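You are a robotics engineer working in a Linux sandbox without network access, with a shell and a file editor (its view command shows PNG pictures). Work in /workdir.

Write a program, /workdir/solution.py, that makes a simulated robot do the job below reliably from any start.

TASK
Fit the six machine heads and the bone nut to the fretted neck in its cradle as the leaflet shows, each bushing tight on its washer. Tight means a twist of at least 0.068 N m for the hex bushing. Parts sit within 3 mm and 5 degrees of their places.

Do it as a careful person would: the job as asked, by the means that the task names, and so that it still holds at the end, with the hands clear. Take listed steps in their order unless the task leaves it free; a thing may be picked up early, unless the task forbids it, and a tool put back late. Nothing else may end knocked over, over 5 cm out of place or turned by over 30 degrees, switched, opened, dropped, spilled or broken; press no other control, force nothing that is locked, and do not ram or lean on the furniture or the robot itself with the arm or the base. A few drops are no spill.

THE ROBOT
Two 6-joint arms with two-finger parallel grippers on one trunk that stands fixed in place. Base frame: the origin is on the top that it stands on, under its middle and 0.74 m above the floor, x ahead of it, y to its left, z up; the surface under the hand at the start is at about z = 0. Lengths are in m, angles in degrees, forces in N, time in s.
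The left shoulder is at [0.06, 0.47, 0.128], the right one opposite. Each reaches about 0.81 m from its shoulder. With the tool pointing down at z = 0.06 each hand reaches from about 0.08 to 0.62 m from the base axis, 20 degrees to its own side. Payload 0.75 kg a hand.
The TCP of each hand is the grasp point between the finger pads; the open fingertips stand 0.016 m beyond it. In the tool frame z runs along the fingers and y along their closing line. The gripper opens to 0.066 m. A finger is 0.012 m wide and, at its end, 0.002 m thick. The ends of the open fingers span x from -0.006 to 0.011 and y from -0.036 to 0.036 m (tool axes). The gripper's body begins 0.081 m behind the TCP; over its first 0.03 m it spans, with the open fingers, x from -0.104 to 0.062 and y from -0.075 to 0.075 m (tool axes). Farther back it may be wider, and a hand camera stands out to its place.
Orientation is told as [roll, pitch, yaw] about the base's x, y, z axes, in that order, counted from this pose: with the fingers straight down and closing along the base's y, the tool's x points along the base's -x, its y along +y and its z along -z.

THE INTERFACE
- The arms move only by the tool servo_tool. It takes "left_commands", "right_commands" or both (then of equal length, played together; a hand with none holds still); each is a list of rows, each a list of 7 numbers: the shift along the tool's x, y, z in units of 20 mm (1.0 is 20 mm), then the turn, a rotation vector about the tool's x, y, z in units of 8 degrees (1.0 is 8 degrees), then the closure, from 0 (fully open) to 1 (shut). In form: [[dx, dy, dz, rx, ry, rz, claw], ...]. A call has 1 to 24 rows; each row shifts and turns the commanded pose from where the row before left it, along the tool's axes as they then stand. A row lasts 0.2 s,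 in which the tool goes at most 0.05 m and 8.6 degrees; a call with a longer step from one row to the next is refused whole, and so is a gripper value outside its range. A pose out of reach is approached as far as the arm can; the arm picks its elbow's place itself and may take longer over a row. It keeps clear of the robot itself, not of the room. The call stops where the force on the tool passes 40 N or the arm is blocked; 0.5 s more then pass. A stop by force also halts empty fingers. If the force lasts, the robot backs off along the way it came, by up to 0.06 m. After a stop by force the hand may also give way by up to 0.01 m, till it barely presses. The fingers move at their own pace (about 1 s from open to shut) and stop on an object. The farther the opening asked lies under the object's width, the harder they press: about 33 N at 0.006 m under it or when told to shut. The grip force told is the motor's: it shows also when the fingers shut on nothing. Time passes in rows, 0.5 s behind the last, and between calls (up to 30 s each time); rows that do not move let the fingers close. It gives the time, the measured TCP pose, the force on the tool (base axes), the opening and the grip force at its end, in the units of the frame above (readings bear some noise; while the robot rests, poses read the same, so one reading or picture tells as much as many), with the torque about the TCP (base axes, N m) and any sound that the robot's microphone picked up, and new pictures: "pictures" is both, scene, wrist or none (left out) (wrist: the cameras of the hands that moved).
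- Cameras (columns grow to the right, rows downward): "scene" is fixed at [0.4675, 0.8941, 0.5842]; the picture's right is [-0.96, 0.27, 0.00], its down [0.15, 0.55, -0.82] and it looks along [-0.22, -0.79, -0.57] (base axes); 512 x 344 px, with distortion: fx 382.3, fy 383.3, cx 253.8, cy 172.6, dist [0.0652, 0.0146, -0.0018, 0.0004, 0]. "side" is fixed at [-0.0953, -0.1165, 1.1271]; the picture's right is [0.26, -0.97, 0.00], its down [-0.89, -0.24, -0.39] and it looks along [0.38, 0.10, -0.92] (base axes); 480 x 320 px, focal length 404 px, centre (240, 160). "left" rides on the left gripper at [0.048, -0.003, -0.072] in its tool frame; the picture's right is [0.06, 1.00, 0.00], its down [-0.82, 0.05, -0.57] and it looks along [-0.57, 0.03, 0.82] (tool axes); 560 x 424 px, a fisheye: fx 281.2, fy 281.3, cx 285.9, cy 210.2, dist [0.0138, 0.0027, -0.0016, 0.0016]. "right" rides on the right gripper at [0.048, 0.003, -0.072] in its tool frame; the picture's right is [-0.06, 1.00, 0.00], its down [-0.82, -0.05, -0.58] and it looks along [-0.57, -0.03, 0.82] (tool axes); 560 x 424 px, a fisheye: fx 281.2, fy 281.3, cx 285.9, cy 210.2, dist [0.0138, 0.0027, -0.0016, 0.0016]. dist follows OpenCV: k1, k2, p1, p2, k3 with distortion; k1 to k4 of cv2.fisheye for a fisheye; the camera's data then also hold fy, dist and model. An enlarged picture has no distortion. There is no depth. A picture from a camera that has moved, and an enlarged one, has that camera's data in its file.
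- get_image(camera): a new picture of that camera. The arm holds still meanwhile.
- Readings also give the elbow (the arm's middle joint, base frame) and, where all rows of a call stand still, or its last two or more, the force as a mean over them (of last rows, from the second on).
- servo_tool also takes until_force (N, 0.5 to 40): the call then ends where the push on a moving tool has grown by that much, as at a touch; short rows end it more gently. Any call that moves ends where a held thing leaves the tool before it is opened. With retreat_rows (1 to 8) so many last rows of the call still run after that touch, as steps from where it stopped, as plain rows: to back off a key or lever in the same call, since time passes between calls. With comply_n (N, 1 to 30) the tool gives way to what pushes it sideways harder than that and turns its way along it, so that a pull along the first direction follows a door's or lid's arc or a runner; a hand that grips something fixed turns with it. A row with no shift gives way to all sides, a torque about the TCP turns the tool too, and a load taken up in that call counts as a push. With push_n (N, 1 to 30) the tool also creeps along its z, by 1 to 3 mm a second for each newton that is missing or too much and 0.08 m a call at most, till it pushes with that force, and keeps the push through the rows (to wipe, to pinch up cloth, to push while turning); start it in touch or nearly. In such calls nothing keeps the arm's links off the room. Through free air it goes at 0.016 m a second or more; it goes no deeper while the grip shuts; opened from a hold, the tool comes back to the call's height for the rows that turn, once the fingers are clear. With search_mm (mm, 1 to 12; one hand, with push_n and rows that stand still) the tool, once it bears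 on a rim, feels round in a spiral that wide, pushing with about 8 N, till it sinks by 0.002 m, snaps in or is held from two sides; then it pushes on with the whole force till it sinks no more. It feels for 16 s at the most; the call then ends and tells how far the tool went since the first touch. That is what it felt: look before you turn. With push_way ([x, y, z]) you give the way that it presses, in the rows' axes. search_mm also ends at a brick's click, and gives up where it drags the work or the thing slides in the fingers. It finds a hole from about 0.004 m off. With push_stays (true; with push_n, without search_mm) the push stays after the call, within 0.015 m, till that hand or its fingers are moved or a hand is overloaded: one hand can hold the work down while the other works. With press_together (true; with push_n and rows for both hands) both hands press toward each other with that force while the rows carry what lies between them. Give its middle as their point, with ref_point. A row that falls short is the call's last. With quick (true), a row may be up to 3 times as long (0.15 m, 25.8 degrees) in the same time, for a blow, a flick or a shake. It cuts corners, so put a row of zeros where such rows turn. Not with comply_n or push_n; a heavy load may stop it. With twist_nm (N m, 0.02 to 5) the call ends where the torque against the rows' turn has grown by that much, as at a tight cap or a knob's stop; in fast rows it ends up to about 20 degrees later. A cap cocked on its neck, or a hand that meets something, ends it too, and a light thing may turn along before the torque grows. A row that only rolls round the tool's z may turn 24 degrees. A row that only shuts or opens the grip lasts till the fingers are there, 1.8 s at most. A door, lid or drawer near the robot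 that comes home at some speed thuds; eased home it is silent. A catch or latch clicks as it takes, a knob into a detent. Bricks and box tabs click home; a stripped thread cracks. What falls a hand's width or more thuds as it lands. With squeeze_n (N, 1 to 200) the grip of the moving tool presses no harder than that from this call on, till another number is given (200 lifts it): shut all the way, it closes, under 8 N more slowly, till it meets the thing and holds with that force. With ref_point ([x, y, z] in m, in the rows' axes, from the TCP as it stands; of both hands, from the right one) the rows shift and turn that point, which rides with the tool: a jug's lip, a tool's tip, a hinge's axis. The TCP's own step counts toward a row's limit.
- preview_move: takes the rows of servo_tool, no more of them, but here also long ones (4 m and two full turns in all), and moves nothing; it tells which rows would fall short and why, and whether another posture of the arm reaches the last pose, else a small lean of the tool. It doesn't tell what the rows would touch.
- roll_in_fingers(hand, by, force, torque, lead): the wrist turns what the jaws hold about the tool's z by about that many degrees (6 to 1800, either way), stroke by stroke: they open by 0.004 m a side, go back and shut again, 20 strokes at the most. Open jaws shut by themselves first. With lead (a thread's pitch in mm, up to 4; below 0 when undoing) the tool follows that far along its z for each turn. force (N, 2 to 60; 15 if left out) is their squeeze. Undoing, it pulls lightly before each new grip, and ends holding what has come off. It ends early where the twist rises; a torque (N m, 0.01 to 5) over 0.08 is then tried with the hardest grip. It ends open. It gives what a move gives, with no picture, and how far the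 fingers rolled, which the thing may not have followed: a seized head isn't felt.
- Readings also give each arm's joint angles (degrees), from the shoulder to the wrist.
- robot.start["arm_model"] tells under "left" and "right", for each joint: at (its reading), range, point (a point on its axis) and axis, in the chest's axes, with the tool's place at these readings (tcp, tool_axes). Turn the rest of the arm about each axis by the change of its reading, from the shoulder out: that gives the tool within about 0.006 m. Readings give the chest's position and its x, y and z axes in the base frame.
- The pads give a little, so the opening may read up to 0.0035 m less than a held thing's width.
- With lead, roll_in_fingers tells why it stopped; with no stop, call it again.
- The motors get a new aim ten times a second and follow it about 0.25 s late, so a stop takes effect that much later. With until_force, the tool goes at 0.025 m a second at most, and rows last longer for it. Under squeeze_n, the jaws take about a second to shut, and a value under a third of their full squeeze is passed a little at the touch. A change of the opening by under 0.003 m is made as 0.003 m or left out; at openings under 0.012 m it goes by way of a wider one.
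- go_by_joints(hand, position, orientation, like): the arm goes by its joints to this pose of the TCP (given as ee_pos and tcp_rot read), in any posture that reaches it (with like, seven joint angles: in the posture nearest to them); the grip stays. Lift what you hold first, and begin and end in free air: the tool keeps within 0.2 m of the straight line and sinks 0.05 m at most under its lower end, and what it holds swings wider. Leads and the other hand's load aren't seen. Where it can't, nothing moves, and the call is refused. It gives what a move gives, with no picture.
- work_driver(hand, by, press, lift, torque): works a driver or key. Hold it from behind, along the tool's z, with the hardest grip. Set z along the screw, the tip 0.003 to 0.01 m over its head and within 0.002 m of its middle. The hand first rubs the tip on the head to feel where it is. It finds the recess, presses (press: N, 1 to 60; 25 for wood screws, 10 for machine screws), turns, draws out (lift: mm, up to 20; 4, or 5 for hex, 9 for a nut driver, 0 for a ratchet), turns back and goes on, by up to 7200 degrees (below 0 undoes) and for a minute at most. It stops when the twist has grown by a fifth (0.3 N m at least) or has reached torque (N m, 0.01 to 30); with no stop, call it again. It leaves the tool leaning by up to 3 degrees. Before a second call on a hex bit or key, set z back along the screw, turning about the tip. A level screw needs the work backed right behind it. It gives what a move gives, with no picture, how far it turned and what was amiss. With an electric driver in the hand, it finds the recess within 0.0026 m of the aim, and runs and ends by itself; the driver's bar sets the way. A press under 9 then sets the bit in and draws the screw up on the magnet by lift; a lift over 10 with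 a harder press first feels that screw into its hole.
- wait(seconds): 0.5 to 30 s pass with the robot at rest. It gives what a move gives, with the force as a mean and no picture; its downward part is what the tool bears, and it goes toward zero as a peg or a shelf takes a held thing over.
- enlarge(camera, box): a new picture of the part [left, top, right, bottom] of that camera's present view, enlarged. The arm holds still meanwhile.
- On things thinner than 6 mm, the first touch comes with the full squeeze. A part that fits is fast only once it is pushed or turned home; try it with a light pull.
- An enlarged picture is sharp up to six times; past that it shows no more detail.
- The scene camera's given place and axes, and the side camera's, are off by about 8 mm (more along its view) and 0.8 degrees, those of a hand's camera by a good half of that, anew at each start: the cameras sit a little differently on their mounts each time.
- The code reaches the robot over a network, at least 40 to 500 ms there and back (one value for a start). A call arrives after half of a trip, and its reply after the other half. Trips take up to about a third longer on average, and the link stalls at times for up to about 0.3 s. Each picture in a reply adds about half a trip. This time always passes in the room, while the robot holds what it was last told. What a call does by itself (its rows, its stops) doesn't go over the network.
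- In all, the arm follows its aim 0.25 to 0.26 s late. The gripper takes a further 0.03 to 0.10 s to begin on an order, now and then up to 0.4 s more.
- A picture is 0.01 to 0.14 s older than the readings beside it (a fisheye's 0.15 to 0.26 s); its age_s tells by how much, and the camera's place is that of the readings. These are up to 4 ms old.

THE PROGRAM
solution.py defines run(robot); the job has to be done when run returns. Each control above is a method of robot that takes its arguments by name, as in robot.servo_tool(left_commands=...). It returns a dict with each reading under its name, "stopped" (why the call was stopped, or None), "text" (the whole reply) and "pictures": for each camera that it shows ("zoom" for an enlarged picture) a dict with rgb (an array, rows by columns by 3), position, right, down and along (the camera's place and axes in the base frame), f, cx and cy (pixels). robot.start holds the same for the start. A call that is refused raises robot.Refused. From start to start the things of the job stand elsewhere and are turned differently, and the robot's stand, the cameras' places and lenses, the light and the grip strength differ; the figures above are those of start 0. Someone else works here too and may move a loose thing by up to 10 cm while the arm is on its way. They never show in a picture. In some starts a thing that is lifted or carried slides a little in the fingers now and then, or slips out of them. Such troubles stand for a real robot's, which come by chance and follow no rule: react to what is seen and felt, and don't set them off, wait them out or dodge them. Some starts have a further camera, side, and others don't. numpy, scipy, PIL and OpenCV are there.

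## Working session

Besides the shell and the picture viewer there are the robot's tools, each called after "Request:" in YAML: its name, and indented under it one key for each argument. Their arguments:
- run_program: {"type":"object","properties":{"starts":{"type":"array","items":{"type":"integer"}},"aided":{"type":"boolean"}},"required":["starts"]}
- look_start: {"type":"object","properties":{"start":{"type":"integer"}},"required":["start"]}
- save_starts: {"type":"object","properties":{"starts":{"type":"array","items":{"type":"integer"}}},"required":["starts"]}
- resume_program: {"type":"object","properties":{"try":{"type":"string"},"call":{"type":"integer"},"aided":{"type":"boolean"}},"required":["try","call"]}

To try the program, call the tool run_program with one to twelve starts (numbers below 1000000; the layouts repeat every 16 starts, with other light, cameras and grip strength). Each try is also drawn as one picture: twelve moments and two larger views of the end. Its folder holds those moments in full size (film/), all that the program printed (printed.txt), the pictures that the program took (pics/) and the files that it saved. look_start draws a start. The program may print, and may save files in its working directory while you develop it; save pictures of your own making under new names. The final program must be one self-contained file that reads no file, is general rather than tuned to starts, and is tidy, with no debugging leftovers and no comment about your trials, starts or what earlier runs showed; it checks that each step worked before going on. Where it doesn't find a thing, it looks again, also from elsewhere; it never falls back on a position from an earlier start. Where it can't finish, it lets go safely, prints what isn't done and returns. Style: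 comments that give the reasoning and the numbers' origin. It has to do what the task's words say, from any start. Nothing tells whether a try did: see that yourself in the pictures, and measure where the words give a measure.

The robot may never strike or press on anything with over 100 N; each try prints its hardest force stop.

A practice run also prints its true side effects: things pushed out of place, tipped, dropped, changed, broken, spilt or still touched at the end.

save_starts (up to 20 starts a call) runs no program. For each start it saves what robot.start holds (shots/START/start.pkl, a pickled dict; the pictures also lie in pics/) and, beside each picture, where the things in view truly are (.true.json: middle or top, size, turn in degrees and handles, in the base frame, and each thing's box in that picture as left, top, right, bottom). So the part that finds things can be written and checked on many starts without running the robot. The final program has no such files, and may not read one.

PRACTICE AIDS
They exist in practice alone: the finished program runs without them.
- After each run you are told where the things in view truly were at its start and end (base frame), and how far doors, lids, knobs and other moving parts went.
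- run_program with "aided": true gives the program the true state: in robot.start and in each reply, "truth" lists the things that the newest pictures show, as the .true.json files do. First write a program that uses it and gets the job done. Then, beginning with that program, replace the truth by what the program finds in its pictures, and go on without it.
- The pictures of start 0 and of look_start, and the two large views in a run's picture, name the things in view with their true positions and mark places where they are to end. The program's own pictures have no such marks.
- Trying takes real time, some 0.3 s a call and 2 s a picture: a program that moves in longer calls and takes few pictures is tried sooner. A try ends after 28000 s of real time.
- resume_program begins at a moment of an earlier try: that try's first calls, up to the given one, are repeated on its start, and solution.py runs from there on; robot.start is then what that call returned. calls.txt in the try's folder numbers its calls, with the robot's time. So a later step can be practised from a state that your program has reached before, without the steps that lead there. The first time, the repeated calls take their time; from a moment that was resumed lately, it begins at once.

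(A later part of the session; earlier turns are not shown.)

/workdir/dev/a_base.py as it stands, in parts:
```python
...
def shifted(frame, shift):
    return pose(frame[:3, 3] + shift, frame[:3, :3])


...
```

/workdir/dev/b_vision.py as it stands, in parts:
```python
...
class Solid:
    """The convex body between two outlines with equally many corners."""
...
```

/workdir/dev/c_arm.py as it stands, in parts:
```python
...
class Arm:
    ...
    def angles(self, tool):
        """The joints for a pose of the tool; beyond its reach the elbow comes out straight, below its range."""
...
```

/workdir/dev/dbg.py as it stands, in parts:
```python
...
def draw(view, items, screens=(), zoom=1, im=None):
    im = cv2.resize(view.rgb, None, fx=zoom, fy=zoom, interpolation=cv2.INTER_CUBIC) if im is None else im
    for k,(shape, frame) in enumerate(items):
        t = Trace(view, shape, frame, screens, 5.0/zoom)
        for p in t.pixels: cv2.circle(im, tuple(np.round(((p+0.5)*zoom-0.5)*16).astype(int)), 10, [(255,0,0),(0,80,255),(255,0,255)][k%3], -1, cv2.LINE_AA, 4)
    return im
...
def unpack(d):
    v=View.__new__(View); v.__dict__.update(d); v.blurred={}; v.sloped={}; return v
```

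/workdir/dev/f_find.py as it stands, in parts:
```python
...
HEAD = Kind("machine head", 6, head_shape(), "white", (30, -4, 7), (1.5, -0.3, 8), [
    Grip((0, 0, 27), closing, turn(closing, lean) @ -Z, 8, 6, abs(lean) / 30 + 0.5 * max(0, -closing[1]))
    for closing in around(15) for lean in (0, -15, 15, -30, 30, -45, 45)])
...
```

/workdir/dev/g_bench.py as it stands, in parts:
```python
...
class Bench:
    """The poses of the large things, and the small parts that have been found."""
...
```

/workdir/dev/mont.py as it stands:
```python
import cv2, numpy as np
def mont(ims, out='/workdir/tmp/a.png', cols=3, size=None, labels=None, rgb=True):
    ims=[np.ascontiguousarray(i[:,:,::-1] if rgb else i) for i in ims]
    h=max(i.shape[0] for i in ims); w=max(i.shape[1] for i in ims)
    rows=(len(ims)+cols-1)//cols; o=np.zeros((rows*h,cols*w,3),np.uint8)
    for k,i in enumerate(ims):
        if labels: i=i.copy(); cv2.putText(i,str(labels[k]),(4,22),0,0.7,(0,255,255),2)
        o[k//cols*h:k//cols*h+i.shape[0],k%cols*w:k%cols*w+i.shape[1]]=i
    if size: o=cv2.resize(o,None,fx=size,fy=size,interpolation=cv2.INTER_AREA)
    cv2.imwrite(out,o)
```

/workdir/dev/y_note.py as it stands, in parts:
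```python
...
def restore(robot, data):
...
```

```bash
cd /workdir; sed -n '/CHECKPOINT/,$p' runs/012_start10/log.txt | cut -c1-170; grep 'large\|offsets' runs/012_start10/log.txt; for s in 8 11; do grep -c . runs/012_start$s/log.txt; grep 'offsets' runs/012_start$s/log.txt; tail -4 runs/012_start$s/log.txt; done
```

```text
[71 134] CHECKPOINT survey
[71 134] plan machine head [373.41 287.45  -0.09] cost 0.00 direct 0.00 left grip 56
[73 142] see 0.85 310 moved [-0.57  1.09  0.76] [0.13 0.05 0.12] sd [0.06 0.04 0.19] #39
[79 149] descend True [-0.48  0.33 -0.42] 0.76
[80 150] gripped 4.10 33.50
[83 156] see 0.93 169 moved [0.55 0.38 0.03] [-0.03 -0.14 -0.26] sd [0.09 0.08 0.36] #40
[83 156] in hand [-0.25 -0.09 -0.47] [-0.07  0.63 -0.2 ]
[84 156] see 0.91 417 moved [-0.44  0.17 -0.23] [ 0.21 -0.24 -0.02] sd [0.04 0.04 0.09] #41
[89 163] descend True [ 0.09 -0.14  0.51] 1.15
[90 165] inserted [0.97 0.36 1.42] 1.76 [-0.5  0.5  8.2]
[93 168] see 0.87 253 moved [1.   0.59 1.47] [-0.69  0.54 -1.2 ] sd [0.06 0.07 0.24] #42
[94 168] see 0.92 445 moved [-0.26  0.44 -0.95] [ 0.32 -0.22 -0.18] sd [0.04 0.04 0.09] #43
[94 168] SEATED [-0.72  0.25  2.16] [ 0.8  -0.53 -1.04]
[94 168] plan machine head [320.54 410.47   0.76] cost 0.00 direct 0.00 left grip 14
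[97 178] see 0.89 258 moved [-0.38  2.59  0.  ] [-0.06 -0.26  0.47] sd [0.06 0.07 0.25] #44
[102 184] descend True [ 0.    0.22 -0.17] 1.10
[103 186] gripped 4.10 32.90
[107 194] see 0.94 197 moved [-0.03  0.12  0.19] [ 0.2  -0.01  0.09] sd [0.06 0.08 0.24] #45
[107 194] in hand [ 0.33 -0.59 -0.36] [-0.04 -0.85  0.95]
[108 194] see 0.92 354 moved [-0.31  0.1  -0.28] [ 0.09 -0.    0.15] sd [0.05 0.04 0.09] #46
[117 205] descend True [-0.29 -0.13  1.2 ] 1.33
[118 207] inserted [1.13 0.19 6.13] 1.57 [-1.  -0.9 15.1]
[120 208] see 0.93 196 moved [-0.01  0.13  0.21] [ 0.15 -0.24  0.38] sd [0.07 0.07 0.24] #47
[120 208] in hand [ 0.27 -0.69 -0.52] [ 0.24 -0.87  1.33]
[121 208] see 0.93 351 moved [-0.45  0.28 -0.81] [-0.14  0.01  0.05] sd [0.05 0.03 0.1 ] #48
[130 219] descend True [-0.01 -0.06 -0.57] 1.36
[131 221] inserted [1.13 0.5  1.52] 1.62 [-0.8 -1.3 14.5]
[134 224] see 0.82 333 moved [1.77 0.33 1.38] [-0.15  4.75 -0.05] sd [0.04 0.05 0.16] #49
[135 224] see 0.94 378 moved [-0.23  0.08 -0.83] [-0.15  0.02  0.04] sd [0.05 0.04 0.11] #50
[135 224] SEATED [-0.05  0.49  2.55] [-0.08  4.74 -0.03]
[135 224] plan machine head [295.02 357.12  -0.68] cost 0.01 direct 0.01 left grip 35
[137 229] see 0.86 345 moved [-0.07  1.42  0.89] [-0.13 -0.45 -0.34] sd [0.07 0.03 0.15] #51
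[140 233] descend True [-0.46  0.26  0.1 ] 0.56
[141 235] gripped 4.20 33.60
[144 239] see 0.92 184 moved [-0.    0.03  0.69] [ 0.46 -0.08  0.13] sd [0.07 0.07 0.14] #52
[144 239] in hand [ 0.54 -0.1  -0.6 ] [-0.06 -0.35  0.19]
[145 239] see 0.90 442 moved [-0.35 -0.12  0.04] [ 0.32 -0.23 -0.09] sd [0.03 0.05 0.07] #53
[157 253] descend False [ 0.22  0.58 -1.49] 1.02
[158 255] inserted [0.75 0.8  0.79] 1.23 [-3.4 -0.2  9.9]
[161 258] see 0.89 312 moved [1.07 1.3  0.37] [-1.36  0.22  0.06] sd [0.07 0.02 0.15] #54
[162 258] see 0.90 425 moved [-0.11  0.39 -1.17] [0.44 0.06 0.05] sd [0.04 0.05 0.08] #55
[162 258] SEATED [-0.79 -0.37  1.47] [ 1.48  0.05 -0.08]
[162 258] plan machine head [378.4  401.54  -0.53] cost 0.00 direct 0.00 left grip 70
[165 266] see 0.85 375 moved [-0.47  1.19  1.28] [ 0.06 -0.08  0.32] sd [0.05 0.03 0.15] #56
[171 273] descend True [ 0.68 -0.37  0.07] 0.78
[172 275] gripped 4.10 33.10
[175 280] see 0.84 267 moved [0.3  0.55 0.32] [ 0.03  0.08 -0.13] sd [0.04 0.06 0.15] #57
[175 280] in hand [-0.1  -0.12 -0.26] [-0.09  0.56  0.37]
[176 280] see 0.94 279 moved [-0.01  0.17 -0.32] [-0.03 -0.31  0.07] sd [0.06 0.05 0.1 ] #58
[182 288] descend True [ 0.2   0.18 -0.3 ] 1.22
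[183 290] inserted [1.83 0.11 5.61] 1.70 [-2.9  3.2 17.5]
[185 291] see 0.85 241 moved [0.18 0.68 0.7 ] [ 3.05 -1.97  1.66] sd [0.05 0.07 0.17] #59
[185 291] in hand [-0.97 -1.56 -0.5 ] [-0.18  4.2   2.01]
[186 291] see 0.94 271 moved [-0.36  0.21 -0.31] [ 0.05 -0.38 -0.11] sd [0.06 0.06 0.11] #60
[193 300] descend True [ 0.25 -0.18  0.96] 1.42
[194 302] inserted [ 0.67 -0.33  0.75] 1.29 [-0.6  1.5  7.8]
[197 305] see 0.84 345 moved [-0.16 -0.17  0.87] [-0.15  0.19 -1.37] sd [0.03 0.05 0.15] #61
[198 305] see 0.96 297 moved [-0.38  0.3  -0.61] [ 0.02 -0.27 -0.01] sd [0.06 0.05 0.1 ] #62
[198 305] SEATED [-0.16 -0.04  1.25] [-0.13  0.08 -1.48]
[198 305] plan machine head [672.22 236.81   0.78] cost 1.00 direct 1.00 left grip 53
[199 309] STOPPED servo_tool stopped in row 12 (left hand): the force on the tool passed its limit at 47 N (the readings are from after the stop); the commanded pose is n
[199 309] FAILED a move was stopped: stopped in row 12 (left hand): the force on the tool passed its limit at 47 N (the readings are from after the stop); the commanded p
[9 14] large nest 0.74 0.69 [303.31  86.03  24.18] 0.06
[25 48] offsets [-0.12 -0.18 -0.03 -0.91  2.43 -0.26]
[38 79] offsets [ 1.42 -0.15  0.13 -2.18 -0.96  0.7 ]
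[50 105] large neck 0.86 0.96 [409.39  74.55  -1.12] 0.43
[50 105] large strip 0.90 0.96 [457.82 307.38   0.1 ] -5.22
[50 105] large leaflet 1.00 0.63 [546.61 133.66  -1.17] 0.48
63
[23 35] offsets [ 0.13 -0.41  1.12  3.26  0.18 -0.53]
[34 59] offsets [ 0.53 -0.06 -0.41  1.64 -2.66 -0.73]
[98 134] SEATED [-0.67  0.09  2.35] [ 0.02  0.24 -0.63]
[98 134] plan machine head [315.82 383.76  -0.73] cost 0.00 direct 0.00 left grip 49
[101 141] see 0.06 285 moved [1.27 5.79 1.31] [ 0.72  0.23 -6.76] sd [0.11 0.39 0.8 ] #47
[101 141] FAILED a machine head is no longer where it was
57
[25 39] offsets [-0.31 -0.03  0.19  0.44 -0.63 -2.29]
[42 74] offsets [ 0.7   0.24 -0.31 -1.6  -0.58 -0.6 ]
[83 131] CHECKPOINT survey
[83 131] plan machine head [281.3  190.87  -0.12] cost 0.00 direct 0.00 left grip 35
[85 135] see 0.16 314 moved [-0.76 -0.67  2.06] [-1.5  -1.06 -2.43] sd [0.16 0.07 0.39] #48
[85 135] FAILED a machine head is no longer where it was
```

View /workdir/runs/012_start10/film.png

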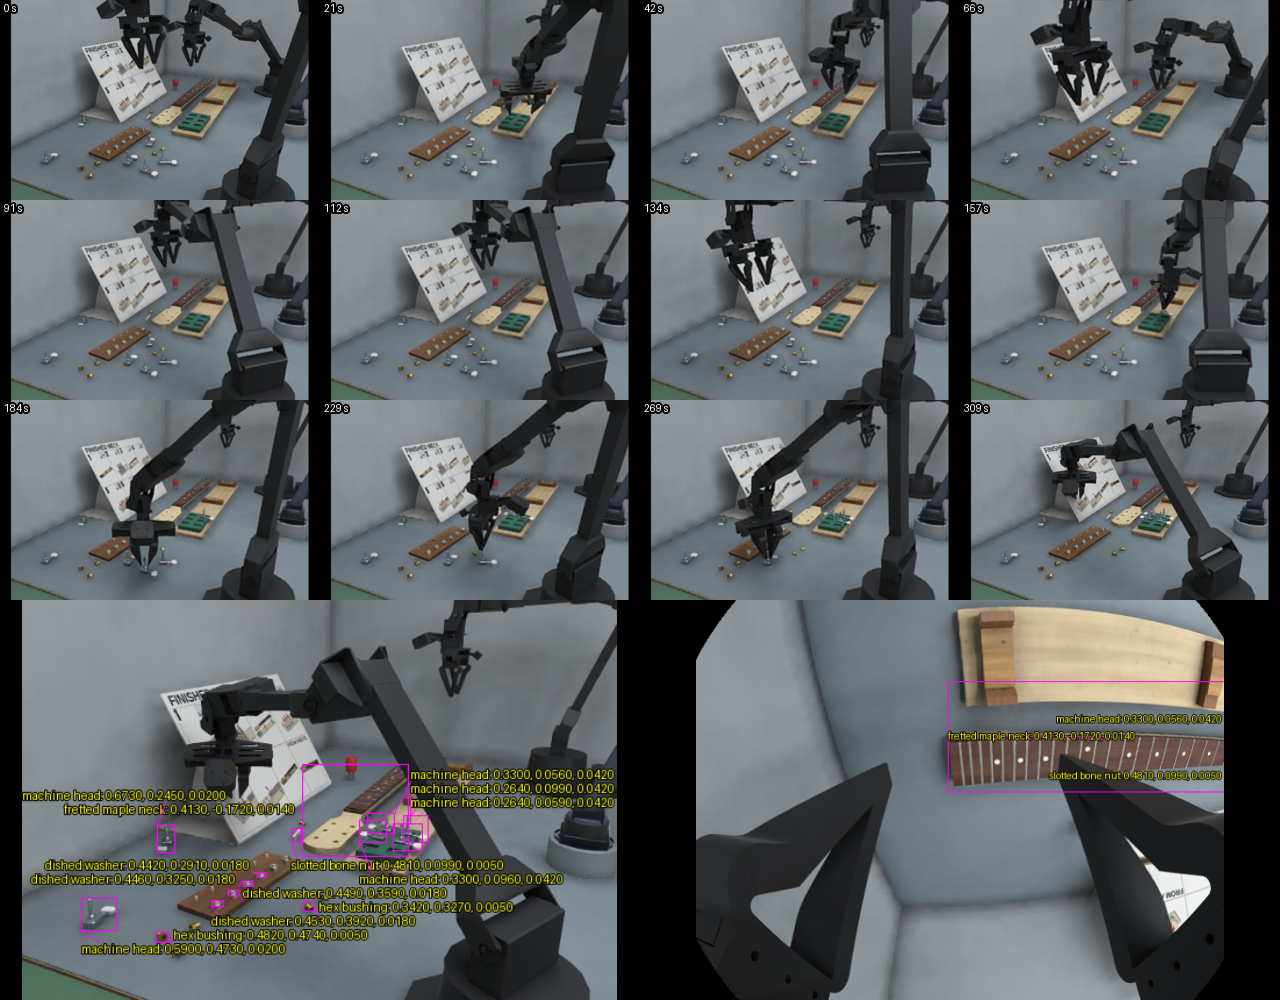

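```bash
cd /workdir && tail -2 runs/012_start10/calls.txt | cut -c1-1500; ls runs/012_start10 runs/012_start10/film | head -100 | tr '\n' ' '; cat > dev/show.py <<'E'
import sys; sys.path.insert(0,'/workdir/dev')
from mont import mont
import cv2,glob
d=glob.glob('/workdir/runs/'+sys.argv[1])[0]; n=[int(a) for a in sys.argv[2:]]
cols=min(len(n),4 if len(n)>6 else 3)
mont([cv2.imread(f'{d}/n{k:03d}.jpg') for k in n],cols=cols,labels=n,rgb=False,size=0.7 if cols==4 else 0.9)
E
python3 dev/show.py 012_start10 40 41 42 49 54 61
```

```text
198 305.7 s enlarge
199 309.3 s servo_tool
runs/012_start10: calls.txt cp_survey.pkl film film.png log.txt n001.jpg n002.jpg n003.jpg n004.jpg n005.jpg n006.jpg n007.jpg n008.jpg n009.jpg n010.jpg n011.jpg n012.jpg n013.jpg n014.jpg n015.jpg n016.jpg n017.jpg n018.jpg n019.jpg n020.jpg n021.jpg n022.jpg n023.jpg n024.jpg n025.jpg n026.jpg n027.jpg n028.jpg n029.jpg n030.jpg n031.jpg n032.jpg n033.jpg n034.jpg n035.jpg n036.jpg n037.jpg n038.jpg n039.jpg n040.jpg n041.jpg n042.jpg n043.jpg n044.jpg n045.jpg n046.jpg n047.jpg n048.jpg n049.jpg n050.jpg n051.jpg n052.jpg n053.jpg n054.jpg n055.jpg n056.jpg n057.jpg n058.jpg n059.jpg n060.jpg n061.jpg n062.jpg pics printed.txt solution.py views.pkl  runs/012_start10/film: 00_0s.png 01_21s.png 02_42s.png 03_66s.png 04_91s.png 05_112s.png 06_134s.png 07_157s.png 08_184s.png 09_229s.png 10_269s.png 11_309s.png 
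```

View /workdir/tmp/a.png

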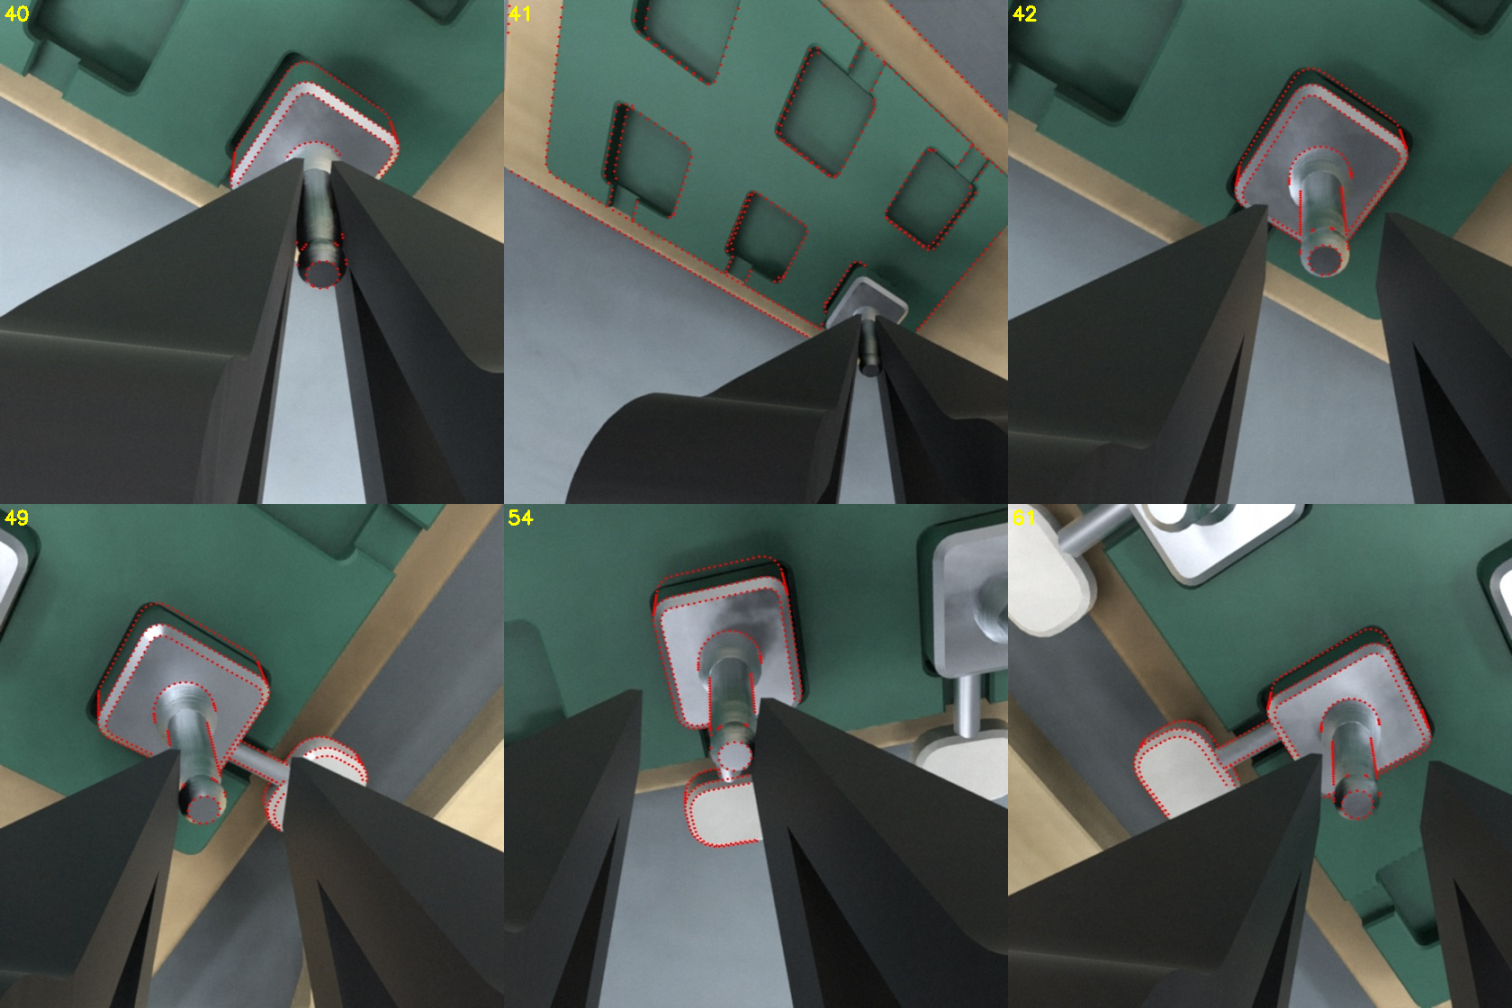

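```bash
cd /workdir && cat > tmp/a.py <<'E'
exec(open('/workdir/dev/dbg.py').read())
def note(*a,**k): print(*a)
job=restore(None,open('runs/012_start10/cp_survey.pkl','rb').read()); print(job.bench.frames['leaflet'][:3,3],job.bench.frames['wall'][:3,3])
V=loadviews('012_start10')
lk=[int(l.split('#')[1]) for l in open('runs/012_start10/log.txt') if 'lookout' in l]; print(lk)
ims=[draw(V[k][0],[(Bench.SHAPES[n],job.bench.frames[n]) for n in ('leaflet','wall')]) for k in lk[2:7:2]]
p=[p for p in job.bench.parts if p.frame[0,3]>660][0]; print(p.frame[:3,3])
arm=job.left; T=shifted(p.frame@HEAD.grips[53].hold,Z*25); print(T, arm.angles(T))
ims.append(cv2.imread('runs/012_start10/film/11_309s.png')[:,:,::-1]); print(ims[-1].shape)
mont(ims,cols=2)
E
cat >> dev/dbg.py <<'E'
def loadviews(run):
    V={}
    with open(glob.glob('/workdir/runs/'+run)[0]+'/views.pkl','rb') as f:
        while True:
            try: n,d,fr,sc=pickle.load(f)
            except EOFError: return V
            d['rgb']=cv2.imdecode(d['rgb'],1); V[n]=(unpack(d),fr,[Solid(*s) for s in sc])
E
python3 tmp/a.py
```

```text
[546.61 133.66  -1.17] [745.95 150.    -0.  ]
[1, 2, 17, 18, 19, 20, 21, 22, 32, 34, 35]
[672.22 236.81   0.78]
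[[  0.61  -0.71   0.35 667.1 ]
 [ -0.62  -0.7   -0.36 241.98]
 [  0.5   -0.    -0.87  57.83]
 [  0.     0.     0.     1.  ]] [ -16.28   48.24   51.81  -17.43   54.43 -143.81]
(400, 640, 3)
```

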